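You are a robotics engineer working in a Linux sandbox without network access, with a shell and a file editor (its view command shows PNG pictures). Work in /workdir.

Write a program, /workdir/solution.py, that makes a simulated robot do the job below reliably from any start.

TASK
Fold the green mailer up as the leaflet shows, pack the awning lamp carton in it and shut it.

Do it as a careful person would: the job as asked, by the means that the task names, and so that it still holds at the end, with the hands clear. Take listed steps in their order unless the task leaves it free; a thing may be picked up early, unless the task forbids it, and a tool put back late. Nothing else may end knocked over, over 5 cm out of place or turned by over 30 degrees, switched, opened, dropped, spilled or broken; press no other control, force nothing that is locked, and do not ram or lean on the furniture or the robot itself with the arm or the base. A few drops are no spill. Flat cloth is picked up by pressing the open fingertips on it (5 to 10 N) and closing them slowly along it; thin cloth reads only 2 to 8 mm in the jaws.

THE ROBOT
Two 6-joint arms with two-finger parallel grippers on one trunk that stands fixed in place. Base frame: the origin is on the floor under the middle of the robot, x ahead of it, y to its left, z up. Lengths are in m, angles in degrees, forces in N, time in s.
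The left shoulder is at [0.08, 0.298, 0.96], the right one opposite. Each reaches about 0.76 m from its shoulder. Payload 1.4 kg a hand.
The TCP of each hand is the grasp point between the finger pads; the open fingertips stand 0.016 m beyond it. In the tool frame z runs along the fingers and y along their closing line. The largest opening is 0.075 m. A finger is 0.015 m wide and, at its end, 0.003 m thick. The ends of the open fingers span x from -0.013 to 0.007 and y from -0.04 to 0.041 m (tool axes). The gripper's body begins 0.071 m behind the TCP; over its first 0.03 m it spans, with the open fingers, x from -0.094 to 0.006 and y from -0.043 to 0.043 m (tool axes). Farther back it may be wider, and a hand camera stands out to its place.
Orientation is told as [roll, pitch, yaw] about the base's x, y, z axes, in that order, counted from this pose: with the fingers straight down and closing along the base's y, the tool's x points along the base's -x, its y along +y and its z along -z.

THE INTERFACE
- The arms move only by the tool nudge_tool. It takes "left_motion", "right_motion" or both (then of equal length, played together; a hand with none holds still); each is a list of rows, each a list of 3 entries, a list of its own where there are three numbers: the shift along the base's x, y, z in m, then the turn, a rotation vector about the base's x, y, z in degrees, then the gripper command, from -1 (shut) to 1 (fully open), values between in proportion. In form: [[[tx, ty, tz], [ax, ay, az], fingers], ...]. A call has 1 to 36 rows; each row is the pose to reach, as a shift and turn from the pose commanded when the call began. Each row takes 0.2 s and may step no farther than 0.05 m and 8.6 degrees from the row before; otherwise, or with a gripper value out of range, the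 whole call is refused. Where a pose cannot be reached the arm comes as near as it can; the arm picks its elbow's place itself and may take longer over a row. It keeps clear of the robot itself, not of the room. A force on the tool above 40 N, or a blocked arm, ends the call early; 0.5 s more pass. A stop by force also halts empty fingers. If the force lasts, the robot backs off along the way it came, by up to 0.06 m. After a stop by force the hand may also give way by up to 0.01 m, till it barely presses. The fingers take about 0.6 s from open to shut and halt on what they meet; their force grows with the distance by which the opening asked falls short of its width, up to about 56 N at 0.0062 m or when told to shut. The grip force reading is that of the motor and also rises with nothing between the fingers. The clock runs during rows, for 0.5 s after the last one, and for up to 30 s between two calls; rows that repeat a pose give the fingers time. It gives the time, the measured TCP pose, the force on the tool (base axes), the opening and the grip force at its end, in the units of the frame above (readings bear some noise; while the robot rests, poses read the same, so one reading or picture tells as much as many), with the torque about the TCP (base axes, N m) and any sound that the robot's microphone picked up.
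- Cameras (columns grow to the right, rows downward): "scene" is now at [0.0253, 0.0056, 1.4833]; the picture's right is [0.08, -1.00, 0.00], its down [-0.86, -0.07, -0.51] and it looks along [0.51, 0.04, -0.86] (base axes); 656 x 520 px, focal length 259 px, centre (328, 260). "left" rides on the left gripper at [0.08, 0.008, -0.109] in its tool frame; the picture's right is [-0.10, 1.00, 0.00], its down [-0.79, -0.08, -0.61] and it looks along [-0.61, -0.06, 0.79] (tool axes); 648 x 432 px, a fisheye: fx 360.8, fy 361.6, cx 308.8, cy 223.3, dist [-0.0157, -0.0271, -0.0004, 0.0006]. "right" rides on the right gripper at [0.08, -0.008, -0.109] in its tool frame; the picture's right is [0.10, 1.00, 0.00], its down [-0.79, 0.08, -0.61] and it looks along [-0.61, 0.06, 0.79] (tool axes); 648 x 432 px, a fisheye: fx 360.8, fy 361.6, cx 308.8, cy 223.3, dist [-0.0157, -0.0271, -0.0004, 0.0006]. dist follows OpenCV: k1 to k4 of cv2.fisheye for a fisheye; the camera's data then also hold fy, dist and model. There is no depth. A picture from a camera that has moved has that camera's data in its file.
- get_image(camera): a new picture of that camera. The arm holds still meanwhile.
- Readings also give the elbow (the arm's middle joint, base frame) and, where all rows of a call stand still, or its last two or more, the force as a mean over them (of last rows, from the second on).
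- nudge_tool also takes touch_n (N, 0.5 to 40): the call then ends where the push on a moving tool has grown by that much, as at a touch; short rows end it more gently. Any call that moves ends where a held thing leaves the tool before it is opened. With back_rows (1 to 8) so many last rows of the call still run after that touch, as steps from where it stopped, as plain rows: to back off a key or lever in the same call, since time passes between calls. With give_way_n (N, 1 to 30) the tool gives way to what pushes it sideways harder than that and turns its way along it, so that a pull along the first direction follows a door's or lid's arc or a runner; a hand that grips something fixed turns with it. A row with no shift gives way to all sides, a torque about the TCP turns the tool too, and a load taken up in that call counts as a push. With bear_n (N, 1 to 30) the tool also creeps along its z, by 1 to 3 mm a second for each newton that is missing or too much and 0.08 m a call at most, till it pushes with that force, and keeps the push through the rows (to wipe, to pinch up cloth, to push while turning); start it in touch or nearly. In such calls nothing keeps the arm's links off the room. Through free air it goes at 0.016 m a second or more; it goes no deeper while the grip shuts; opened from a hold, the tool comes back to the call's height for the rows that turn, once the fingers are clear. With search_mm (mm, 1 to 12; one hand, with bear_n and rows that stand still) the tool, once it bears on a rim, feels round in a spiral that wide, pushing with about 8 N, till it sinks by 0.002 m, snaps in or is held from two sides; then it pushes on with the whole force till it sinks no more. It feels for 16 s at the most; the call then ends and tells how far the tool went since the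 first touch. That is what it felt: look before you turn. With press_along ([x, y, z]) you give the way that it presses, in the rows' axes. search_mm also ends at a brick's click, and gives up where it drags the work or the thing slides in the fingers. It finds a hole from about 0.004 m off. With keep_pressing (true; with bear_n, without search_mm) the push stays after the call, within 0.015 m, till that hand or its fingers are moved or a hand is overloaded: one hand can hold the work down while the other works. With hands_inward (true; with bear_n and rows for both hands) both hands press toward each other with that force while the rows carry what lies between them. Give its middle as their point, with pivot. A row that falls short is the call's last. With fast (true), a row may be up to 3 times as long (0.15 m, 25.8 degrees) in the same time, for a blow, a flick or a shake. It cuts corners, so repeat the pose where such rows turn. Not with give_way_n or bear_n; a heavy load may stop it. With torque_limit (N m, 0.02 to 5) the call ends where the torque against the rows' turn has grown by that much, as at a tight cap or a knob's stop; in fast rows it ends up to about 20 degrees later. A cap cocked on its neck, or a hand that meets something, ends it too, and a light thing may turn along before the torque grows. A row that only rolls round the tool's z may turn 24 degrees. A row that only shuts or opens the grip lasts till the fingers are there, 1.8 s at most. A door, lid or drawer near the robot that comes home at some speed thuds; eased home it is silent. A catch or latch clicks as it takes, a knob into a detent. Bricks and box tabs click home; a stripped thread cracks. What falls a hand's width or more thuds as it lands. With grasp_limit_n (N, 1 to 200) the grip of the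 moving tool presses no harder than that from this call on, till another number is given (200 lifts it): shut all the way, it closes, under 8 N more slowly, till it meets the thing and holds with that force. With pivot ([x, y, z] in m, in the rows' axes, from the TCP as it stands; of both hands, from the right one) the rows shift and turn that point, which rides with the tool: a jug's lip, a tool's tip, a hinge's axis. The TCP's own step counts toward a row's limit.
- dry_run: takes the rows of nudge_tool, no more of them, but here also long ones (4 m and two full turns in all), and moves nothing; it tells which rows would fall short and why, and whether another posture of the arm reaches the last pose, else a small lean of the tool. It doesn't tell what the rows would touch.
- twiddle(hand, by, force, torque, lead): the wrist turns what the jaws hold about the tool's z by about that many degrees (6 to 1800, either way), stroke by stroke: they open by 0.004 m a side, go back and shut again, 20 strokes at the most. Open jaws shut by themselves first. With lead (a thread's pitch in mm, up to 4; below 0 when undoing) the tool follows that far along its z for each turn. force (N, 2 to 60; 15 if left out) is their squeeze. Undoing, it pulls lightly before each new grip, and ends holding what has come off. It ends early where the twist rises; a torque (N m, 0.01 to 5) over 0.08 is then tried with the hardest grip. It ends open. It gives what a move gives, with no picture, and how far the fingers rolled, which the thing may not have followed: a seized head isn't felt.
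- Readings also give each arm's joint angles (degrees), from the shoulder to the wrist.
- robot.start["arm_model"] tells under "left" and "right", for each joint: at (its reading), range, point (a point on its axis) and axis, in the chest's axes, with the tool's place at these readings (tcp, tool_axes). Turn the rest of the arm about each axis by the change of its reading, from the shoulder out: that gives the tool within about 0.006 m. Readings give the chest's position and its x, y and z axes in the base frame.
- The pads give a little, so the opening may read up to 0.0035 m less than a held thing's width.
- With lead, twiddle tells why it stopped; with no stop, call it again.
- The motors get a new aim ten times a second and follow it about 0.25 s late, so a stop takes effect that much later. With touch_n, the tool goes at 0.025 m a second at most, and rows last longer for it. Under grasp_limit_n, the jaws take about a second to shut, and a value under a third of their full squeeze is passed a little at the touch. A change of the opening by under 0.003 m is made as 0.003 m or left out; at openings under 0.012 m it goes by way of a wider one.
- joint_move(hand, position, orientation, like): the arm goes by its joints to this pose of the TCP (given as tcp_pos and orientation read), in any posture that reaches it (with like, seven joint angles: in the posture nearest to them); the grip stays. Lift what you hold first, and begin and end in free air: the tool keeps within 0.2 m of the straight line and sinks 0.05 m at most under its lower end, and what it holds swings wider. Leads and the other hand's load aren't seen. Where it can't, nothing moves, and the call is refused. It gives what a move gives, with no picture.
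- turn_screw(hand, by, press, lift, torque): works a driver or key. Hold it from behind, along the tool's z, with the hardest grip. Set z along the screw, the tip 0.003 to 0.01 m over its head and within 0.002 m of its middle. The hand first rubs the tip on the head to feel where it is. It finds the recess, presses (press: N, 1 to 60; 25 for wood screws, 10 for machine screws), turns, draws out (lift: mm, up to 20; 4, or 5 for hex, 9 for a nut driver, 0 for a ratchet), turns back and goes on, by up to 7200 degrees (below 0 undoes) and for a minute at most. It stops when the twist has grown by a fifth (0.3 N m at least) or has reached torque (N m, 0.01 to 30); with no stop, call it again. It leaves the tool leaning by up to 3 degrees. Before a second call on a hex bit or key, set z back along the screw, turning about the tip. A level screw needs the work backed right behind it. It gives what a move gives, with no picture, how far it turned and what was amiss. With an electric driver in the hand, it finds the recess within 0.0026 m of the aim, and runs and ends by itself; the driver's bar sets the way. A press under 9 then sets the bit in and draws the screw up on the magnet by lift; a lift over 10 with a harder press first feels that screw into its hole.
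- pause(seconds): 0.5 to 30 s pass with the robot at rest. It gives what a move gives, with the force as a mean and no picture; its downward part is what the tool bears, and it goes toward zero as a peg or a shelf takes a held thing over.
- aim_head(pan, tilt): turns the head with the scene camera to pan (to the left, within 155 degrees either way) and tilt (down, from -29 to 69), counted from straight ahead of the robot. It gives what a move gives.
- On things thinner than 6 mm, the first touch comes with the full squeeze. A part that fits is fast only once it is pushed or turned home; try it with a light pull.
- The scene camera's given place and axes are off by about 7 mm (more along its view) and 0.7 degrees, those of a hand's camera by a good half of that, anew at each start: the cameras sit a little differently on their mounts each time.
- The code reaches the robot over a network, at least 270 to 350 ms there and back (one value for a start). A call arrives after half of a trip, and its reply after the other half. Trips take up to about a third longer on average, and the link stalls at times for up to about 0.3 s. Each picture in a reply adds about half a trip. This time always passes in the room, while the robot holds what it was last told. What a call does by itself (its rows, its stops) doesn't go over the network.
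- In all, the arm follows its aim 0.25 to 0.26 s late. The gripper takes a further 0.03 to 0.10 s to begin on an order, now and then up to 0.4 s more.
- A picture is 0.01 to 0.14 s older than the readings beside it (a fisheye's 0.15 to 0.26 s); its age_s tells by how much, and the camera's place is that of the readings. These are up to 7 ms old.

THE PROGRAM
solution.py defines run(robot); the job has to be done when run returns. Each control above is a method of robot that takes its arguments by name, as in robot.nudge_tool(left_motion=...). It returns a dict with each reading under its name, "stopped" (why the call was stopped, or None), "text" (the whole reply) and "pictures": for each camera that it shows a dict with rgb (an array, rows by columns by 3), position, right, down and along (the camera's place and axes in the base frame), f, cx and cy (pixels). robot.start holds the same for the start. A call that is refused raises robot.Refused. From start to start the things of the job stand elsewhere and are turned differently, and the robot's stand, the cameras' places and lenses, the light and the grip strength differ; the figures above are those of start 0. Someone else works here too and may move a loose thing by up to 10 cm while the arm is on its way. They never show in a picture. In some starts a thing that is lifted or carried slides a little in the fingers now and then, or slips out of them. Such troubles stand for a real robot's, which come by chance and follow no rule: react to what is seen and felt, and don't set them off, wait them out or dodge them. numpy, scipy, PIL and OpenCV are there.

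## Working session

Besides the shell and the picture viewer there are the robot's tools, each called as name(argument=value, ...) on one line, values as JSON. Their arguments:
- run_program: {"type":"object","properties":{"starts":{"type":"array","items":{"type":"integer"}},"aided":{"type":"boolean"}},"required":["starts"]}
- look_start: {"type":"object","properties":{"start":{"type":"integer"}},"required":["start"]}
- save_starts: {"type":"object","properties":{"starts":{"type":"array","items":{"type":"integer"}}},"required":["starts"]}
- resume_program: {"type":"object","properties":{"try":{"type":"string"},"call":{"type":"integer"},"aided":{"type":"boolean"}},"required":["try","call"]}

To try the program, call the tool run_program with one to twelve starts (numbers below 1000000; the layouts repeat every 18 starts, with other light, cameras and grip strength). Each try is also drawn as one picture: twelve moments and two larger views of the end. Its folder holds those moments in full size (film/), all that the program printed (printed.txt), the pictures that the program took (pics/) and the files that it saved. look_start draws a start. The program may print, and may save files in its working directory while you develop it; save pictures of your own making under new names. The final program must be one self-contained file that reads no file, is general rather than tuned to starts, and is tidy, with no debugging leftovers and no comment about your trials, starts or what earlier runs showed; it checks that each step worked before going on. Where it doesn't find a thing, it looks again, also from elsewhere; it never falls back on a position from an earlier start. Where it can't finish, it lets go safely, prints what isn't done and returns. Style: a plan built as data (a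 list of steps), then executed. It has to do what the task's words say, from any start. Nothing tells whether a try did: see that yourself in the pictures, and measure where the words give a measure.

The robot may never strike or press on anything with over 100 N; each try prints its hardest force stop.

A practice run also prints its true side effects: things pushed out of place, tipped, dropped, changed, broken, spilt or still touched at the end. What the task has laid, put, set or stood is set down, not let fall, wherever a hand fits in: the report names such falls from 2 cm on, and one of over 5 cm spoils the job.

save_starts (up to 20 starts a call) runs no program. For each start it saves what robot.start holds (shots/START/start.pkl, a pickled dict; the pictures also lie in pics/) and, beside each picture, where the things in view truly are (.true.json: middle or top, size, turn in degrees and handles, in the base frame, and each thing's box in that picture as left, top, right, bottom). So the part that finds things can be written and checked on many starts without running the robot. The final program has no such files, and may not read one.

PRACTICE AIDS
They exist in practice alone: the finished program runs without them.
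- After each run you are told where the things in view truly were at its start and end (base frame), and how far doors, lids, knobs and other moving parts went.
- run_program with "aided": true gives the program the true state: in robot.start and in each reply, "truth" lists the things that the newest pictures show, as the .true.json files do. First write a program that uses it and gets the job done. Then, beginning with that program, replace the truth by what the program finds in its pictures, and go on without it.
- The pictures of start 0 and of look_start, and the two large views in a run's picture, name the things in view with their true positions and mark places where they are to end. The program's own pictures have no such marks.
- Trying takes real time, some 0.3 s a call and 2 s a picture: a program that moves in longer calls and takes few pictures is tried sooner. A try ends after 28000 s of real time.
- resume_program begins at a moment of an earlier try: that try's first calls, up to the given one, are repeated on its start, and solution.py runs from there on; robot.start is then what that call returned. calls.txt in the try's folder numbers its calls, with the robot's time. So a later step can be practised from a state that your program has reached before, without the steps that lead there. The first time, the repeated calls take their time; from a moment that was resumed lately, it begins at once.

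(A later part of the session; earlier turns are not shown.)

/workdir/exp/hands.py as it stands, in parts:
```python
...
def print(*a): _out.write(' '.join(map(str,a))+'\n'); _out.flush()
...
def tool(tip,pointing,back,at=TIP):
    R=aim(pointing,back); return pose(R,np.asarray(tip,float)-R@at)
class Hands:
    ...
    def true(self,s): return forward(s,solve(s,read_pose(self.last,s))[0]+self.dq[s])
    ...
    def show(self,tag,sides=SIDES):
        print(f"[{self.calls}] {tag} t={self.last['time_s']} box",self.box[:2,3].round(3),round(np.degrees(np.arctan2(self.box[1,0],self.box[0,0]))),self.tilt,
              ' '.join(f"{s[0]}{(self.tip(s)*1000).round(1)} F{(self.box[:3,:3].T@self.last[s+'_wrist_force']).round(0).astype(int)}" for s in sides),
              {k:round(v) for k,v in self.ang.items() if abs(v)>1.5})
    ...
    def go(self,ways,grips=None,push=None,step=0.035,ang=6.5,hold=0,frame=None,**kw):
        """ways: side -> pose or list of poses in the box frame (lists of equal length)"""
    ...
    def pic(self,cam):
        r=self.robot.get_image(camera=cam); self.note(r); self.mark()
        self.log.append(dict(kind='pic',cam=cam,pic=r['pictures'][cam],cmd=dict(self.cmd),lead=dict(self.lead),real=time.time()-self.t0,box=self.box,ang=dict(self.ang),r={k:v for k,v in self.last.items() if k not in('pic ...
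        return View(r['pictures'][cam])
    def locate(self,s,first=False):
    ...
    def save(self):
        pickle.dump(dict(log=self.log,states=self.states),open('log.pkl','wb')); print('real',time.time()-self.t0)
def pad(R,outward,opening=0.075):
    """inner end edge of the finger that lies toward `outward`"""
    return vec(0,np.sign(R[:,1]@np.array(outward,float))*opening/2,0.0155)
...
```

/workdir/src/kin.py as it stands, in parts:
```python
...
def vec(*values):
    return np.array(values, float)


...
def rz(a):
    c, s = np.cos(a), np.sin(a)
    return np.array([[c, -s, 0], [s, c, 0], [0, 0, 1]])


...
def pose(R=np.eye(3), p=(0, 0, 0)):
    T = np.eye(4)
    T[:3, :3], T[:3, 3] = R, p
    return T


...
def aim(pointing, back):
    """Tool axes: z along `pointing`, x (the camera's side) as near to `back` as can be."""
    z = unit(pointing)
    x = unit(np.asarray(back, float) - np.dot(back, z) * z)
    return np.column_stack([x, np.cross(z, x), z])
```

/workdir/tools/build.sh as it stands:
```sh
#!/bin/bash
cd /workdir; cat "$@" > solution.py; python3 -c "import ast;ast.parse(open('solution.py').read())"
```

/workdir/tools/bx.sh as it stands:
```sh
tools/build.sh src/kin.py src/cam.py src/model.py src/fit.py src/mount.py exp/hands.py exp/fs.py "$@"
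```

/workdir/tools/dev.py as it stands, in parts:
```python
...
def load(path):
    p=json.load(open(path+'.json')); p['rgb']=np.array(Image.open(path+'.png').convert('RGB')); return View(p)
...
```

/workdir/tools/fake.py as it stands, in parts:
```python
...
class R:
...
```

View /workdir/runs/007_start40/film.png

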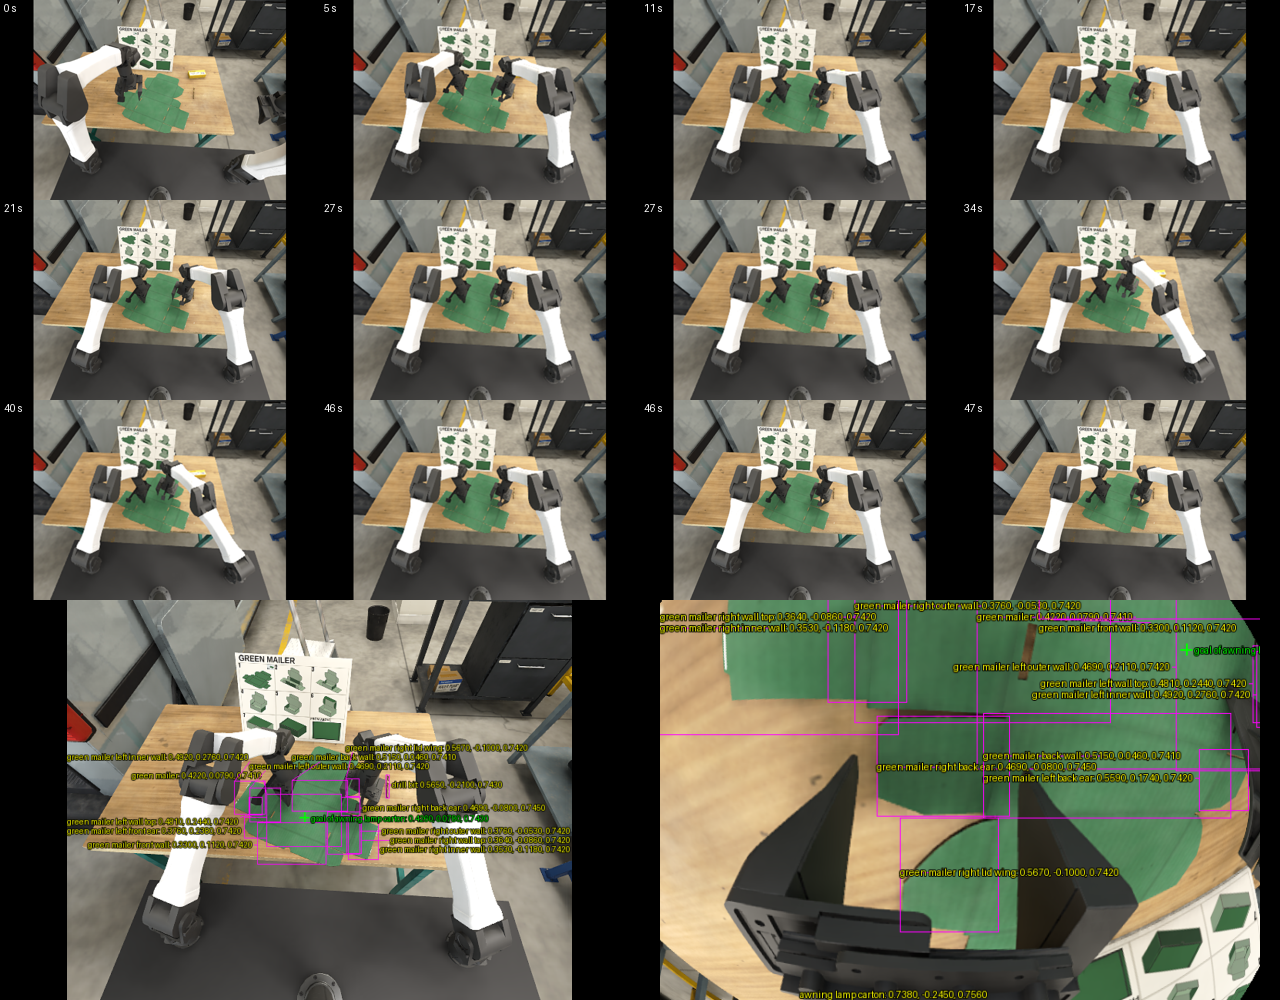

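View /workdir/out/l004.png

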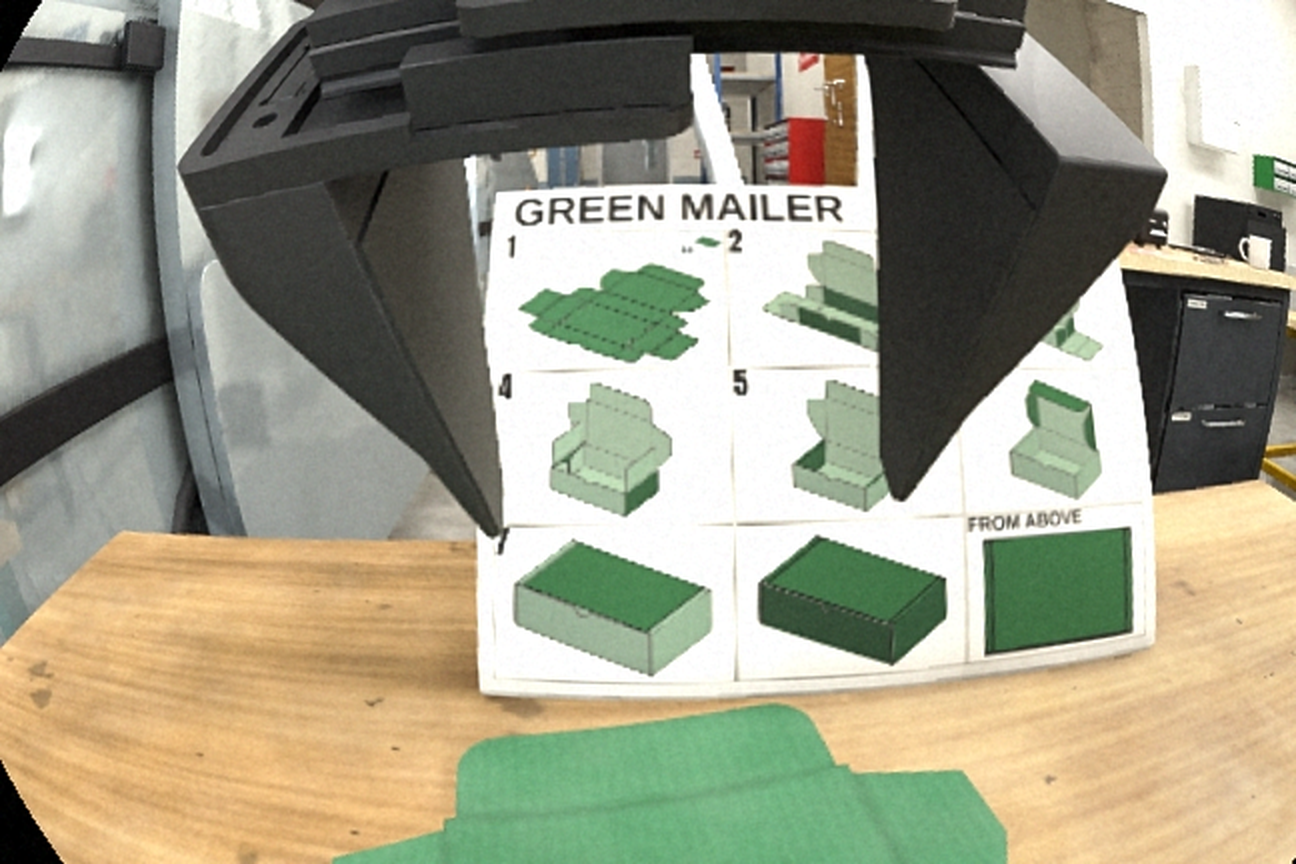

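```bash
cd /workdir; python3 - <<'E'
import json,glob
import numpy as np
for i in range(18):
    T={}
    for c in ['scene','left','right']:
        for t in json.load(open(f'shots/{i}/pics/000_{c}.true.json'))['things']: T[t['name']]=t
    m=T['green mailer']; a=np.radians(m['yaw']); R=np.array([[np.cos(a),np.sin(a)],[-np.sin(a),np.cos(a)]])
    s=f"{i} mailer {m['centre'][:2]} {m['yaw']:.0f} "
    for n,t in T.items():
        if n.startswith('green mailer'): continue
        c=t.get('centre') or t.get('top'); s+=f"| {n[:12]} {c[:2]} uv={(R@(np.array(c[:2])-m['centre'][:2])).round(2)} {t.get('yaw')} "
    print(s)
print([t for n,t in T.items() if not n.startswith('green mailer')])
print([t for n,t in T.items() if 'wing' in n or 'tuck' in n])
E
```

```text
0 mailer [0.394, 0.272] -82 | awning lamp  [0.582, -0.269] uv=[0.56 0.11] -59.0 | drill bit [0.515, -0.16] uv=[0.44 0.06] -7.0 
1 mailer [0.399, -0.088] -133 | awning lamp  [0.488, -0.597] uv=[0.31 0.41] 157.0 | drill bit [0.322, -0.407] uv=[0.29 0.16] -52.0 
2 mailer [0.342, 0.139] -78 | awning lamp  [0.614, -0.012] uv=[0.2  0.23] 179.0 
3 mailer [0.388, 0.231] -101 | awning lamp  [0.63, -0.025] uv=[0.21 0.29] -13.0 | drill bit [0.515, -0.16] uv=[0.36 0.2 ] -7.0 
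4 mailer [0.422, 0.079] -110 | awning lamp  [0.738, -0.245] uv=[0.2  0.41] -81.0 
5 mailer [0.271, 0.166] -77 | awning lamp  [0.522, -0.092] uv=[0.31 0.19] 15.0 
6 mailer [0.261, 0.07] -108 | awning lamp  [0.536, -0.078] uv=[0.06 0.31] -94.0 | drill bit [0.415, -0.21] uv=[0.22 0.23] -7.0 
7 mailer [0.347, 0.2] -88 | awning lamp  [0.774, -0.127] uv=[0.34 0.42] -43.0 
8 mailer [0.274, 0.272] -112 | awning lamp  [0.669, -0.167] uv=[0.26 0.53] 47.0 | drill bit [0.415, -0.06] uv=[0.26 0.26] -7.0 
9 mailer [0.292, 0.256] -86 | awning lamp  [0.645, -0.24] uv=[0.52 0.32] -47.0 
10 mailer [0.277, 0.268] -63 | awning lamp  [0.519, 0.036] uv=[0.32 0.11] 37.0 
11 mailer [0.288, 0.057] -103 | awning lamp  [0.482, -0.116] uv=[0.12 0.23] -83.0 
12 mailer [0.322, 0.23] -70 | awning lamp  [0.543, 0.039] uv=[0.26 0.14] -152.0 
13 mailer [0.307, 0.184] -85 | awning lamp  [0.704, -0.133] uv=[0.35 0.37] 59.0 
14 mailer [0.248, 0.164] -89 | awning lamp  [0.602, -0.141] uv=[0.31 0.35] 173.0 
15 mailer [0.406, 0.09] -52 | awning lamp  [0.728, -0.151] uv=[0.39 0.11] 116.0 
16 mailer [0.32, 0.164] -64 | awning lamp  [0.633, -0.252] uv=[0.51 0.1 ] -169.0 
17 mailer [0.394, 0.292] -61 | awning lamp  [0.653, -0.022] uv=[0.4  0.07] 143.0 
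[{'name': 'awning lamp carton', 'centre': [0.653, -0.022, 0.756], 'size': [0.13, 0.052, 0.032], 'yaw': 143.0, 'tilt': 0, 'foot_top_z': [0.74, 0.772], 'box': [505, 288, 553, 336]}]
[{'name': 'green mailer left lid wing', 'centre': [0.509, 0.491, 0.741], 'handles': [[0.511, 0.518, 0.741]], 'moves': 'turns', 'axis': [0.88, 0.48, 0.0], 'pivot': [0.517, 0.469, 0.741], 'now': 0.0, 'shut_open': [90.0, 0.0], 'box': [671, 234, 688, 272]}]
```

```bash
cd /workdir; python3 - <<'E'
from PIL import Image
import glob
a=Image.open('runs/007_start22/film/05_29s.png'); print(a.size)
b=Image.open(sorted(glob.glob('runs/007_start40/film/*'))[7])
W=Image.new('RGB',(1500,700))
W.paste(a.crop((170,120,420,353)).resize((750,700),Image.LANCZOS),(0,0))
W.paste(b.crop((200,120,450,353)).resize((750,700),Image.LANCZOS),(750,0))
W.save('out/m1.png')
E
python3 -c "
import mujoco,os
for gl in ['osmesa','egl']:
    print(gl, os.popen(f'MUJOCO_GL={gl} python3 -c \"import mujoco; m=mujoco.MjModel.from_xml_string(\\'<mujoco/>\\'); r=mujoco.Renderer(m); print(1)\" 2>&1 | tail -1').read())
"; pip list 2>/dev/null | head -50
```

```text
(640, 400)
osmesa AttributeError: 'NoneType' object has no attribute 'glGetError'

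egl AttributeError: 'NoneType' object has no attribute 'eglQueryString'
```

View /workdir/out/m1.png

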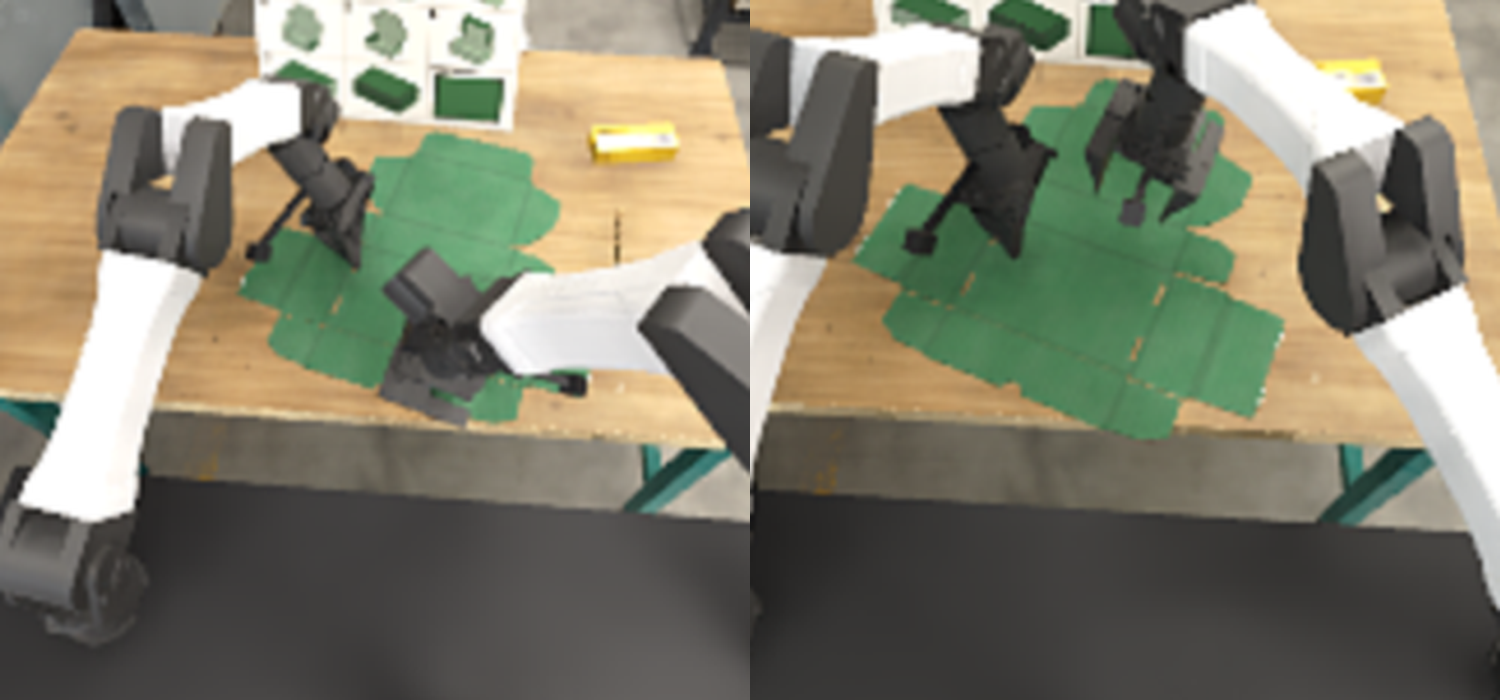

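```bash
cd /workdir; cat > exp/e5.py <<'E'
up=vec(0,0,1)
def scoop(H,s,hinge,out,L,back,tilt=10,hold=None,lean=(0,0,0),F=6,N=12,first=True):
    hinge=vec(*hinge); out=vec(*out); a=np.radians(tilt); pr=-np.sin(a)*out-np.cos(a)*up+vec(*lean)
    A=H.at[s]=pad(aim(pr,back),out); o='left' if s=='right' else 'right'
    T=lambda r,z: tool(hinge+out*r+up*z,pr,back,A)
    H.go({s:T(L+0.01,0.08),o:pose(hold[:3,:3],hold[:3,3]+[0,0,0.08])},{o:1,s:1})
    H.locate(s,first); H.locate(o,first)
    H.go({s:T(L+0.008,0.015),o:hold},step=0.02)
    H.locate(s); H.show('low')
    H.go({s:T(L+0.006,0.000),o:hold},push={s:(0,0,-2),o:(0,0,-N)},step=0.005); H.show('down')
    H.go({s:T(L,0.000)},push={s:-F*out-3*up},step=0.002); H.show('in')
    return T,out
def arc(H,s,T,out,L,phis,F=6,Ft=1.5):
    for phi in phis:
        p=np.radians(phi); H.go({s:T(L*np.cos(p),L*np.sin(p))},push={s:-F*(out*np.cos(p)+up*np.sin(p))+Ft*(up*np.cos(p)-out*np.sin(p))},step=0.005); H.show(f'phi {phi}')
def bends(H,s,T,phis,r=0.045,wait=True):
    P=lambda phi,r=r: T(r*np.cos(np.radians(phi)),r*np.sin(np.radians(phi)))
    at=55
    for phi in phis:
        H.go({s:[P(a) for a in np.linspace(at,phi,4)[1:]]},push={s:(0,0,0)},step=0.01); H.show(f'push {phi}')
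        at=phi-50; H.go({s:[P(a) for a in np.linspace(phi,at,3)[1:]]},step=0.015); H.show('release')
    H.go({s:P(at)},hold=15); H.show('later'); H.pic(s); H.pic('scene'); H.show('pics')
def main(H):
    c=H.box[:2,3]; print(c)
    if abs(c[0]-0.307)<0.003:
        T,out=scoop(H,'right',(0.105,-0.09,0),(1,0,0),0.0624,(0,1,0),lean=(0,0.0,0),hold=tool([-0.06,-0.09,0.003],(0,0,-1),(-1,0,0)))
        arc(H,'right',T,out,0.0624,(12,25,40,55)); bends(H,'right',T,(75,100,125,150))
    if abs(c[0]-0.347)<0.003:
        T,out=scoop(H,'right',(0.1083,0,0),(1,0,0),0.131,(0,-1,0),hold=tool([-0.08,0,0.003],(0,0,-1),(-1,0,0)),F=4)
        arc(H,'right',T,out,0.13,(5,12,20,30,40,50,60,75,90),F=3,Ft=1); H.pic('scene')
        H.go({'right':[T(0.04,0.125),T(0.11,0.1)]},push={'right':(0,0,0)}); H.show('off'); H.pic('scene'); H.show('off')
    if abs(c[0]-0.248)<0.003:
        L=lambda z:tool([-0.12,0.0,z],(0,0,-1),(-1,0,0)); R=lambda z:tool([0.16,0.0,z],(0,0,-1),(1,0,0))
        H.go({'left':L(0.08),'right':R(0.08)}); H.locate('left',True); H.locate('right',True)
        H.go({'left':L(0.003),'right':R(0.003)},step=0.02)
        H.go({'left':L(0.003),'right':R(0.003)},push={'left':(0,0,-6),'right':(0,0,-6)},hold=2); H.show('down')
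        M=pose(rz(np.radians(8)),(0.13,0.05,0))
        H.go({'left':M@L(0.003),'right':M@R(0.003)},step=0.012); H.show('dragged'); H.pic('scene')
        H.go({'left':L(0.07),'right':R(0.07)},push={'left':(0,0,0),'right':(0,0,0)}); H.show('up')
        T,out=scoop(H,'right',(0.03,-0.0665,0),(0,-1,0),0.063,(1,0,0),lean=(-0.3,0,0),hold=tool([0.0,0.058,0.003],(0,0.0,-1),(0,-1,0)) if 0 else tool([-0.0,0.05,0.003],(0.6,0.35,-1),(-1,0.0,0)),F=8,N=18,first=False)
        arc(H,'right',T,out,0.063,(12,25,40,55),F=7,Ft=3); bends(H,'right',T,(90,120))
    if abs(c[0]-0.422)<0.003:
        I=np.eye(4); H.at['left']=H.at['right']=vec(0,0,0)
        Lp=tool([0.33,0.2,0.98],(0.3,-0.5,-0.8),(0.0,-1,0.3),vec(0,0,0)); 
        for k,(b,g) in enumerate([((1,0,0),1),((0,1,0),1),((0,-1,0),1),((-1,0,0),-1)]):
            H.go({'left':tool([0.35,0.17,0.93],(0,-1,-0.75),(0,0,1),vec(0,0,0)),'right':tool([0.35,-0.13,0.85],(0,0,-1),b,vec(0,0,0))},{'right':g},frame=I); H.pic('left'); H.pic('scene')
        for d in (0.1,0.2,0.3):
            t=time.time(); r=H.robot.dry_run(right_motion=[[[0,d*k/6,0],[0,0,0],1] for k in range(1,7)]); print(time.time()-t,r)
E
tools/bx.sh exp/e5.py; for i in 13 7 14 4; do python3 tools/fake.py $i; done
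```

```text
real 1.1257054805755615
 ['[23] pics t=39.9 box [0.307 0.184] -85 (0, 0.741) l[ -61.8 -103.5   -7.3] F[-1  0  0] r[ 96.9 -86.6  47. ] F[1 0 0] {}\n']
NO ROOM right [ 50.  71. -76.  -2.  -7.  48.] -0.2721262277851557
real 1.1422245502471924
 ['[19] off t=27.2 box [0.347 0.2  ] -88 (0, 0.741) l[-78.  -25.  -19.1] F[-1  1 -1] r[218.1   1.7 102.1] F[ 0  0 -1] {}\n']
real 1.133629322052002
 ['[26] pics t=38.0 box [0.248 0.164] -89 (0, 0.741) l[-37.1 -26.4 -33.3] F[ 0 -1  0] r[ 28.2 -82.4  45.2] F[0 1 0] {}\n']
NO ROOM right [  35.   13.   31.  -44.    0. -145.] -0.4774054961183283
Traceback (most recent call last):
  File "<string>", line 521, in run
  File "<string>", line 573, in main
AttributeError: 'R' object has no attribute 'dry_run'

real 0.7833220958709717
 ['[0.422 0.079]\n']
```

```bash
cd /workdir; sed -i 's/((0,-1,0),1),((-1,0,0),-1)/((-0.7,-0.7,0),1),((-1,0,0),-1)/; s/\[((1,0,0),1),((0,1,0),1)/[((0.7,0.7,0),1),((0,1,0),1)/' exp/e5.py; tools/bx.sh exp/e5.py; python3 tools/fake.py 4 | head -3
```

```text
NO ROOM right [ 28.  12.  32. -44.   0. 163.] -0.7891082509700782
Traceback (most recent call last):
  File "<string>", line 521, in run
```

run_program(starts=[13,7,14,4], aided=true)

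```text
start 13: the program ran to its end; ended at 38 s after 23 calls; force stops 0; side effects: none; picture: runs/008_start13/film.png
truly, at the start (base frame, m): green mailer middle [0.307, 0.184, 0.741], turned -85.0 degrees; awning lamp carton middle [0.704, -0.133, 0.756], turned 59.0 degrees; green mailer inside top [0.311, 0.184, 0.743], turned -85.0 degrees; green mailer front wall middle [0.21, 0.175, 0.741], turned to 0.0 degrees (shut 90.0, open 0.0); green mailer back wall middle [0.405, 0.192, 0.741], turned to -0.0 degrees (shut 90.0, open 0.0); green mailer right outer wall middle [0.319, 0.044, 0.741], turned to 0.0 degrees (shut 90.0, open 0.0); green mailer left outer wall middle [0.295, 0.323, 0.741], turned to 0.0 degrees (shut 90.0, open 0.0); green mailer right front ear middle [0.223, 0.041, 0.741], turned to -0.0 degrees (shut 90.0, open 0.0); green mailer left front ear middle [0.199, 0.31, 0.741], turned to -0.0 degrees (shut 90.0, open 0.0); green mailer right wall top middle [0.322, 0.01, 0.741], turned to 0.0 degrees (shut 90.0, open 0.0); green mailer left wall top middle [0.292, 0.358, 0.741], turned to 0.0 degrees (shut 90.0, open 0.0); green mailer right back ear middle [0.415, 0.058, 0.741], turned to 0.0 degrees (shut 90.0, open 0.0); green mailer left back ear middle [0.392, 0.326, 0.741], turned to 0.0 degrees (shut 90.0, open 0.0); green mailer right inner wall middle [0.325, -0.025, 0.741], turned to 0.0 degrees (shut 90.0, open 0.0); green mailer left inner wall middle [0.289, 0.392, 0.741], turned to 0.0 degrees (shut 90.0, open 0.0); green mailer lid middle [0.501, 0.201, 0.741], turned to -0.0 degrees (shut 90.0, open 0.0)
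truly, at the end (base frame, m): green mailer middle [0.307, 0.184, 0.741], turned -85.0 degrees; awning lamp carton middle [0.704, -0.133, 0.756], turned 59.0 degrees; green mailer inside top [0.311, 0.184, 0.743], turned -85.0 degrees; green mailer front wall middle [0.21, 0.175, 0.741], turned to 0.0 degrees (shut 90.0, open 0.0); green mailer left front ear middle [0.199, 0.31, 0.741], turned to -0.0 degrees (shut 90.0, open 0.0); green mailer left outer wall middle [0.295, 0.323, 0.741], turned to 0.0 degrees (shut 90.0, open 0.0); green mailer left wall top middle [0.292, 0.358, 0.741], turned to 0.0 degrees (shut 90.0, open 0.0); green mailer right front ear middle [0.223, 0.041, 0.741], turned to -0.0 degrees (shut 90.0, open 0.0); green mailer right wall top middle [0.322, 0.01, 0.741], turned to 0.0 degrees (shut 90.0, open 0.0); green mailer left inner wall middle [0.289, 0.392, 0.741], turned to 0.0 degrees (shut 90.0, open 0.0); green mailer right outer wall middle [0.319, 0.044, 0.741], turned to 0.0 degrees (shut 90.0, open 0.0); green mailer right inner wall middle [0.325, -0.025, 0.741], turned to 0.0 degrees (shut 90.0, open 0.0); green mailer back wall middle [0.405, 0.192, 0.741], turned to -0.0 degrees (shut 90.0, open 0.0); green mailer left back ear middle [0.392, 0.326, 0.741], turned to 0.0 degrees (shut 90.0, open 0.0); green mailer right back ear middle [0.415, 0.058, 0.741], turned to 0.0 degrees (shut 90.0, open 0.0); green mailer lid middle [0.501, 0.201, 0.741], turned to -0.0 degrees (shut 90.0, open 0.0)
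truly, parts that move: green mailer front wall turns from 90 (shut) to 0 (open) degrees: 0 at the start, 0 to 0 on the way, 0 at the end; green mailer back wall turns from 90 (shut) to 0 (open) degrees: -0 at the start, -0 to -0 on the way, -0 at the end; green mailer right outer wall turns from 90 (shut) to 0 (open) degrees: 0 at the start, 0 to 0 on the way, 0 at the end; green mailer left outer wall turns from 90 (shut) to 0 (open) degrees: 0 at the start, 0 to 0 on the way, 0 at the end; green mailer right front ear turns from 90 (shut) to 0 (open) degrees: -0 at the start, -0 to -0 on the way, -0 at the end; green mailer left front ear turns from 90 (shut) to 0 (open) degrees: -0 at the start, -0 to -0 on the way, -0 at the end; green mailer right wall top turns from 90 (shut) to 0 (open) degrees: 0 at the start, 0 to 0 on the way, 0 at the end; green mailer left wall top turns from 90 (shut) to 0 (open) degrees: 0 at the start, 0 to 0 on the way, 0 at the end

start 7: the program ran to its end; ended at 32 s after 19 calls; force stops 0; side effects: spare mailer is still touched; picture: runs/008_start7/film.png
truly, at the start (base frame, m): green mailer middle [0.347, 0.2, 0.741], turned -88.0 degrees; awning lamp carton middle [0.774, -0.127, 0.756], turned -43.0 degrees; green mailer inside top [0.351, 0.2, 0.743], turned -88.0 degrees; green mailer front wall middle [0.249, 0.196, 0.741], turned to 0.0 degrees (shut 90.0, open 0.0); green mailer right inner wall middle [0.356, -0.009, 0.741], turned to 0.0 degrees (shut 90.0, open 0.0); green mailer right front ear middle [0.256, 0.061, 0.741], turned to -0.0 degrees (shut 90.0, open 0.0); green mailer right wall top middle [0.355, 0.025, 0.741], turned to 0.0 degrees (shut 90.0, open 0.0); green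 mailer left outer wall middle [0.341, 0.34, 0.741], turned to 0.0 degrees (shut 90.0, open 0.0); green mailer left front ear middle [0.245, 0.33, 0.741], turned to -0.0 degrees (shut 90.0, open 0.0); green mailer back wall middle [0.445, 0.204, 0.741], turned to -0.0 degrees (shut 90.0, open 0.0); green mailer right outer wall middle [0.353, 0.06, 0.741], turned to 0.0 degrees (shut 90.0, open 0.0); green mailer left wall top middle [0.34, 0.375, 0.741], turned to 0.0 degrees (shut 90.0, open 0.0); green mailer left back ear middle [0.438, 0.339, 0.741], turned to 0.0 degrees (shut 90.0, open 0.0); green mailer left inner wall middle [0.338, 0.409, 0.741], turned to 0.0 degrees (shut 90.0, open 0.0); green mailer right back ear middle [0.449, 0.069, 0.741], turned to 0.0 degrees (shut 90.0, open 0.0); green mailer lid middle [0.541, 0.208, 0.741], turned to -0.0 degrees (shut 90.0, open 0.0)
truly, at the end (base frame, m): green mailer middle [0.347, 0.2, 0.741], turned -88.0 degrees; awning lamp carton middle [0.774, -0.127, 0.756], turned -43.0 degrees; green mailer inside top [0.351, 0.2, 0.743], turned -88.0 degrees; green mailer left outer wall middle [0.341, 0.34, 0.742], turned to 0.1 degrees (shut 90.0, open 0.0); green mailer left wall top middle [0.34, 0.375, 0.742], turned to -0.0 degrees (shut 90.0, open 0.0); green mailer left front ear middle [0.245, 0.331, 0.742], turned to 0.1 degrees (shut 90.0, open 0.0); green mailer right wall top middle [0.355, 0.025, 0.742], turned to -0.4 degrees (shut 90.0, open 0.0); green mailer right inner wall middle [0.356, -0.009, 0.742], turned to -0.2 degrees (shut 90.0, open 0.0); green mailer right outer wall middle [0.353, 0.06, 0.742], turned to 0.5 degrees (shut 90.0, open 0.0); green mailer left back ear middle [0.438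, 0.339, 0.742], turned to 0.1 degrees (shut 90.0, open 0.0); green mailer front wall middle [0.249, 0.196, 0.742], turned to 0.0 degrees (shut 90.0, open 0.0); green mailer left inner wall middle [0.338, 0.409, 0.742], turned to -0.0 degrees (shut 90.0, open 0.0); green mailer back wall middle [0.445, 0.204, 0.742], turned to 0.0 degrees (shut 90.0, open 0.0); green mailer right front ear middle [0.256, 0.061, 0.742], turned to 0.0 degrees (shut 90.0, open 0.0); green mailer right back ear middle [0.45, 0.069, 0.742], turned to 0.0 degrees (shut 90.0, open 0.0); green mailer left lid wing middle [0.538, 0.329, 0.742], turned to 0.1 degrees (shut 90.0, open 0.0)
truly, parts that move: green mailer front wall turns from 90 (shut) to 0 (open) degrees: 0 at the start, 0 to 0 on the way, 0 at the end; green mailer right inner wall turns from 90 (shut) to 0 (open) degrees: 0 at the start, -0.2 to 5.8 on the way, -0.2 at the end; green mailer right front ear turns from 90 (shut) to 0 (open) degrees: -0 at the start, -0 to -0 on the way, 0 at the end; green mailer right wall top turns from 90 (shut) to 0 (open) degrees: 0 at the start, -0.4 to 6.4 on the way, -0.4 at the end; green mailer left outer wall turns from 90 (shut) to 0 (open) degrees: 0 at the start, 0 to 0.1 on the way, 0.1 at the end; green mailer left front ear turns from 90 (shut) to 0 (open) degrees: -0 at the start, -0 to 0.1 on the way, 0.1 at the end; green mailer back wall turns from 90 (shut) to 0 (open) degrees: -0 at the start, -0 to -0 on the way, 0 at the end; green mailer right outer wall turns from 90 (shut) to 0 (open) degrees: 0 at the start, 0 to 9.1 on the way, 0.5 at the end

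start 14: the program ran to its end; ended at 38 s after 26 calls; force stops 0; side effects: none; picture: runs/008_start14/film.png
truly, at the start (base frame, m): green mailer middle [0.248, 0.164, 0.741], turned -89.0 degrees; awning lamp carton middle [0.602, -0.141, 0.756], turned 173.0 degrees; green mailer inside top [0.252, 0.164, 0.743], turned -89.0 degrees; green mailer left back ear middle [0.343, 0.3, 0.741], turned to 0.0 degrees (shut 90.0, open 0.0); green mailer back wall middle [0.346, 0.166, 0.741], turned to -0.0 degrees (shut 90.0, open 0.0); green mailer left outer wall middle [0.246, 0.304, 0.741], turned to 0.0 degrees (shut 90.0, open 0.0); green mailer left wall top middle [0.246, 0.339, 0.741], turned to 0.0 degrees (shut 90.0, open 0.0); green mailer left lid wing middle [0.442, 0.287, 0.741], turned to 0.0 degrees (shut 90.0, open 0.0); green mailer lid middle [0.442, 0.167, 0.741], turned to -0.0 degrees (shut 90.0, open 0.0); green mailer left inner wall middle [0.245, 0.374, 0.741], turned to 0.0 degrees (shut 90.0, open 0.0); green mailer left front ear middle [0.15, 0.298, 0.741], turned to -0.0 degrees (shut 90.0, open 0.0); green mailer front wall middle [0.15, 0.163, 0.741], turned to 0.0 degrees (shut 90.0, open 0.0); green mailer right back ear middle [0.346, 0.031, 0.741], turned to 0.0 degrees (shut 90.0, open 0.0); green mailer right outer wall middle [0.25, 0.024, 0.741], turned to 0.0 degrees (shut 90.0, open 0.0); green mailer tuck flap middle [0.535, 0.168, 0.741], turned to -0.0 degrees (shut 90.0, open 0.0); green mailer right lid wing middle [0.446, 0.046, 0.741], turned to 0.0 degrees (shut 90.0, open 0.0)
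truly, at the end (base frame, m): green mailer middle [0.29, 0.086, 0.742], turned -84.0 degrees; awning lamp carton middle [0.602, -0.141, 0.756], turned 173.0 degrees; green mailer inside top [0.294, 0.087, 0.743], turned -84.0 degrees; green mailer back wall middle [0.388, 0.096, 0.742], turned to -0.0 degrees (shut 90.0, open 0.0); green mailer left outer wall middle [0.276, 0.225, 0.742], turned to 0.0 degrees (shut 90.0, open 0.0); green mailer left back ear middle [0.372, 0.23, 0.742], turned to 0.0 degrees (shut 90.0, open 0.0); green mailer front wall middle [0.193, 0.076, 0.742], turned to 0.0 degrees (shut 90.0, open 0.0); green mailer left wall top middle [0.272, 0.26, 0.742], turned to 0.1 degrees (shut 90.0, open 0.0); green mailer left front ear middle [0.18, 0.21, 0.742], turned to 0.0 degrees (shut 90.0, open 0.0); green mailer right front ear middle [0.208, -0.058, 0.742], turned to -0.0 degrees (shut 90.0, open 0.0); green mailer left inner wall middle [0.268, 0.294, 0.742], turned to -0.0 degrees (shut 90.0, open 0.0); green mailer lid middle [0.484, 0.107, 0.742], turned to 0.0 degrees (shut 90.0, open 0.0); green mailer right outer wall middle [0.305, -0.053, 0.742], turned to 0.0 degrees (shut 90.0, open 0.0); green mailer left lid wing middle [0.473, 0.227, 0.742], turned to 0.0 degrees (shut 90.0, open 0.0); green mailer right back ear middle [0.401, -0.038, 0.742], turned to 0.0 degrees (shut 90.0, open 0.0); green mailer right wall top middle [0.309, -0.088, 0.742], turned to -0.1 degrees (shut 90.0, open 0.0)
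truly, parts that move: green mailer left back ear turns from 90 (shut) to 0 (open) degrees: 0 at the start, 0 to 0 on the way, 0 at the end; green mailer back wall turns from 90 (shut) to 0 (open) degrees: -0 at the start, -0 to -0 on the way, -0 at the end; green mailer left outer wall turns from 90 (shut) to 0 (open) degrees: 0 at the start, 0 to 0 on the way, 0 at the end; green mailer left wall top turns from 90 (shut) to 0 (open) degrees: 0 at the start, 0 to 0.1 on the way, 0.1 at the end; green mailer left lid wing turns from 90 (shut) to 0 (open) degrees: 0 at the start, 0 to 0 on the way, 0 at the end; green mailer lid turns from 90 (shut) to 0 (open) degrees: -0 at the start, -0 to -0 on the way, 0 at the end; green mailer left inner wall turns from 90 (shut) to 0 (open) degrees: 0 at the start, 0 to 0 on the way, -0 at the end; green mailer left front ear turns from 90 (shut) to 0 (open) degrees: -0 at the start, -0 to -0 on the way, 0 at the end

start 4: the program ran to its end; ended at 19 s after 15 calls; force stops 0; side effects: none; picture: runs/008_start4/film.png
truly, at the start (base frame, m): green mailer middle [0.422, 0.079, 0.741], turned -110.0 degrees; awning lamp carton middle [0.738, -0.245, 0.756], turned -81.0 degrees; green mailer inside top [0.426, 0.078, 0.743], turned -110.0 degrees; green mailer front wall middle [0.33, 0.112, 0.741], turned to 0.0 degrees (shut 90.0, open 0.0); green mailer left front ear middle [0.376, 0.239, 0.741], turned to -0.0 degrees (shut 90.0, open 0.0); green mailer right front ear middle [0.286, -0.016, 0.741], turned to -0.0 degrees (shut 90.0, open 0.0); green mailer left outer wall middle [0.469, 0.211, 0.741], turned to 0.0 degrees (shut 90.0, open 0.0); green mailer right outer wall middle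 [0.376, -0.053, 0.741], turned to 0.0 degrees (shut 90.0, open 0.0); green mailer left wall top middle [0.481, 0.244, 0.741], turned to 0.0 degrees (shut 90.0, open 0.0); green mailer back wall middle [0.515, 0.046, 0.741], turned to -0.0 degrees (shut 90.0, open 0.0); green mailer right wall top middle [0.364, -0.086, 0.741], turned to 0.0 degrees (shut 90.0, open 0.0); green mailer left inner wall middle [0.492, 0.276, 0.741], turned to 0.0 degrees (shut 90.0, open 0.0); green mailer left back ear middle [0.559, 0.174, 0.741], turned to 0.0 degrees (shut 90.0, open 0.0); green mailer right inner wall middle [0.352, -0.118, 0.741], turned to 0.0 degrees (shut 90.0, open 0.0); green mailer right back ear middle [0.468, -0.08, 0.741], turned to 0.0 degrees (shut 90.0, open 0.0); green mailer lid middle [0.606, 0.014, 0.741], turned to -0.0 degrees (shut 90.0, open 0.0)
truly, at the end (base frame, m): green mailer middle [0.422, 0.079, 0.741], turned -110.0 degrees; awning lamp carton middle [0.738, -0.245, 0.756], turned -81.0 degrees; green mailer inside top [0.426, 0.078, 0.743], turned -110.0 degrees; green mailer right inner wall middle [0.352, -0.118, 0.741], turned to 0.0 degrees (shut 90.0, open 0.0); green mailer right wall top middle [0.364, -0.086, 0.741], turned to 0.0 degrees (shut 90.0, open 0.0); green mailer right outer wall middle [0.376, -0.053, 0.741], turned to 0.0 degrees (shut 90.0, open 0.0); green mailer right front ear middle [0.286, -0.016, 0.741], turned to -0.0 degrees (shut 90.0, open 0.0); green mailer right back ear middle [0.468, -0.08, 0.741], turned to 0.0 degrees (shut 90.0, open 0.0); green mailer left front ear middle [0.376, 0.239, 0.741], turned to -0.0 degrees (shut 90.0, open 0.0); green mailer front wall middle [0.33, 0.112, 0.741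], turned to 0.0 degrees (shut 90.0, open 0.0); green mailer left outer wall middle [0.469, 0.211, 0.741], turned to 0.0 degrees (shut 90.0, open 0.0); green mailer left wall top middle [0.481, 0.244, 0.741], turned to 0.0 degrees (shut 90.0, open 0.0); green mailer right lid wing middle [0.567, -0.1, 0.741], turned to 0.0 degrees (shut 90.0, open 0.0); green mailer left inner wall middle [0.492, 0.276, 0.741], turned to 0.0 degrees (shut 90.0, open 0.0); drill bit middle [0.565, -0.21, 0.743], turned -7.0 degrees; green mailer back wall middle [0.515, 0.046, 0.741], turned to -0.0 degrees (shut 90.0, open 0.0)
truly, parts that move: green mailer front wall turns from 90 (shut) to 0 (open) degrees: 0 at the start, 0 to 0 on the way, 0 at the end; green mailer left front ear turns from 90 (shut) to 0 (open) degrees: -0 at the start, -0 to -0 on the way, -0 at the end; green mailer right front ear turns from 90 (shut) to 0 (open) degrees: -0 at the start, -0 to -0 on the way, -0 at the end; green mailer left outer wall turns from 90 (shut) to 0 (open) degrees: 0 at the start, 0 to 0 on the way, 0 at the end; green mailer right outer wall turns from 90 (shut) to 0 (open) degrees: 0 at the start, 0 to 0 on the way, 0 at the end; green mailer left wall top turns from 90 (shut) to 0 (open) degrees: 0 at the start, 0 to 0 on the way, 0 at the end; green mailer back wall turns from 90 (shut) to 0 (open) degrees: -0 at the start, -0 to -0 on the way, -0 at the end; green mailer right wall top turns from 90 (shut) to 0 (open) degrees: 0 at the start, 0 to 0 on the way, 0 at the end
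```

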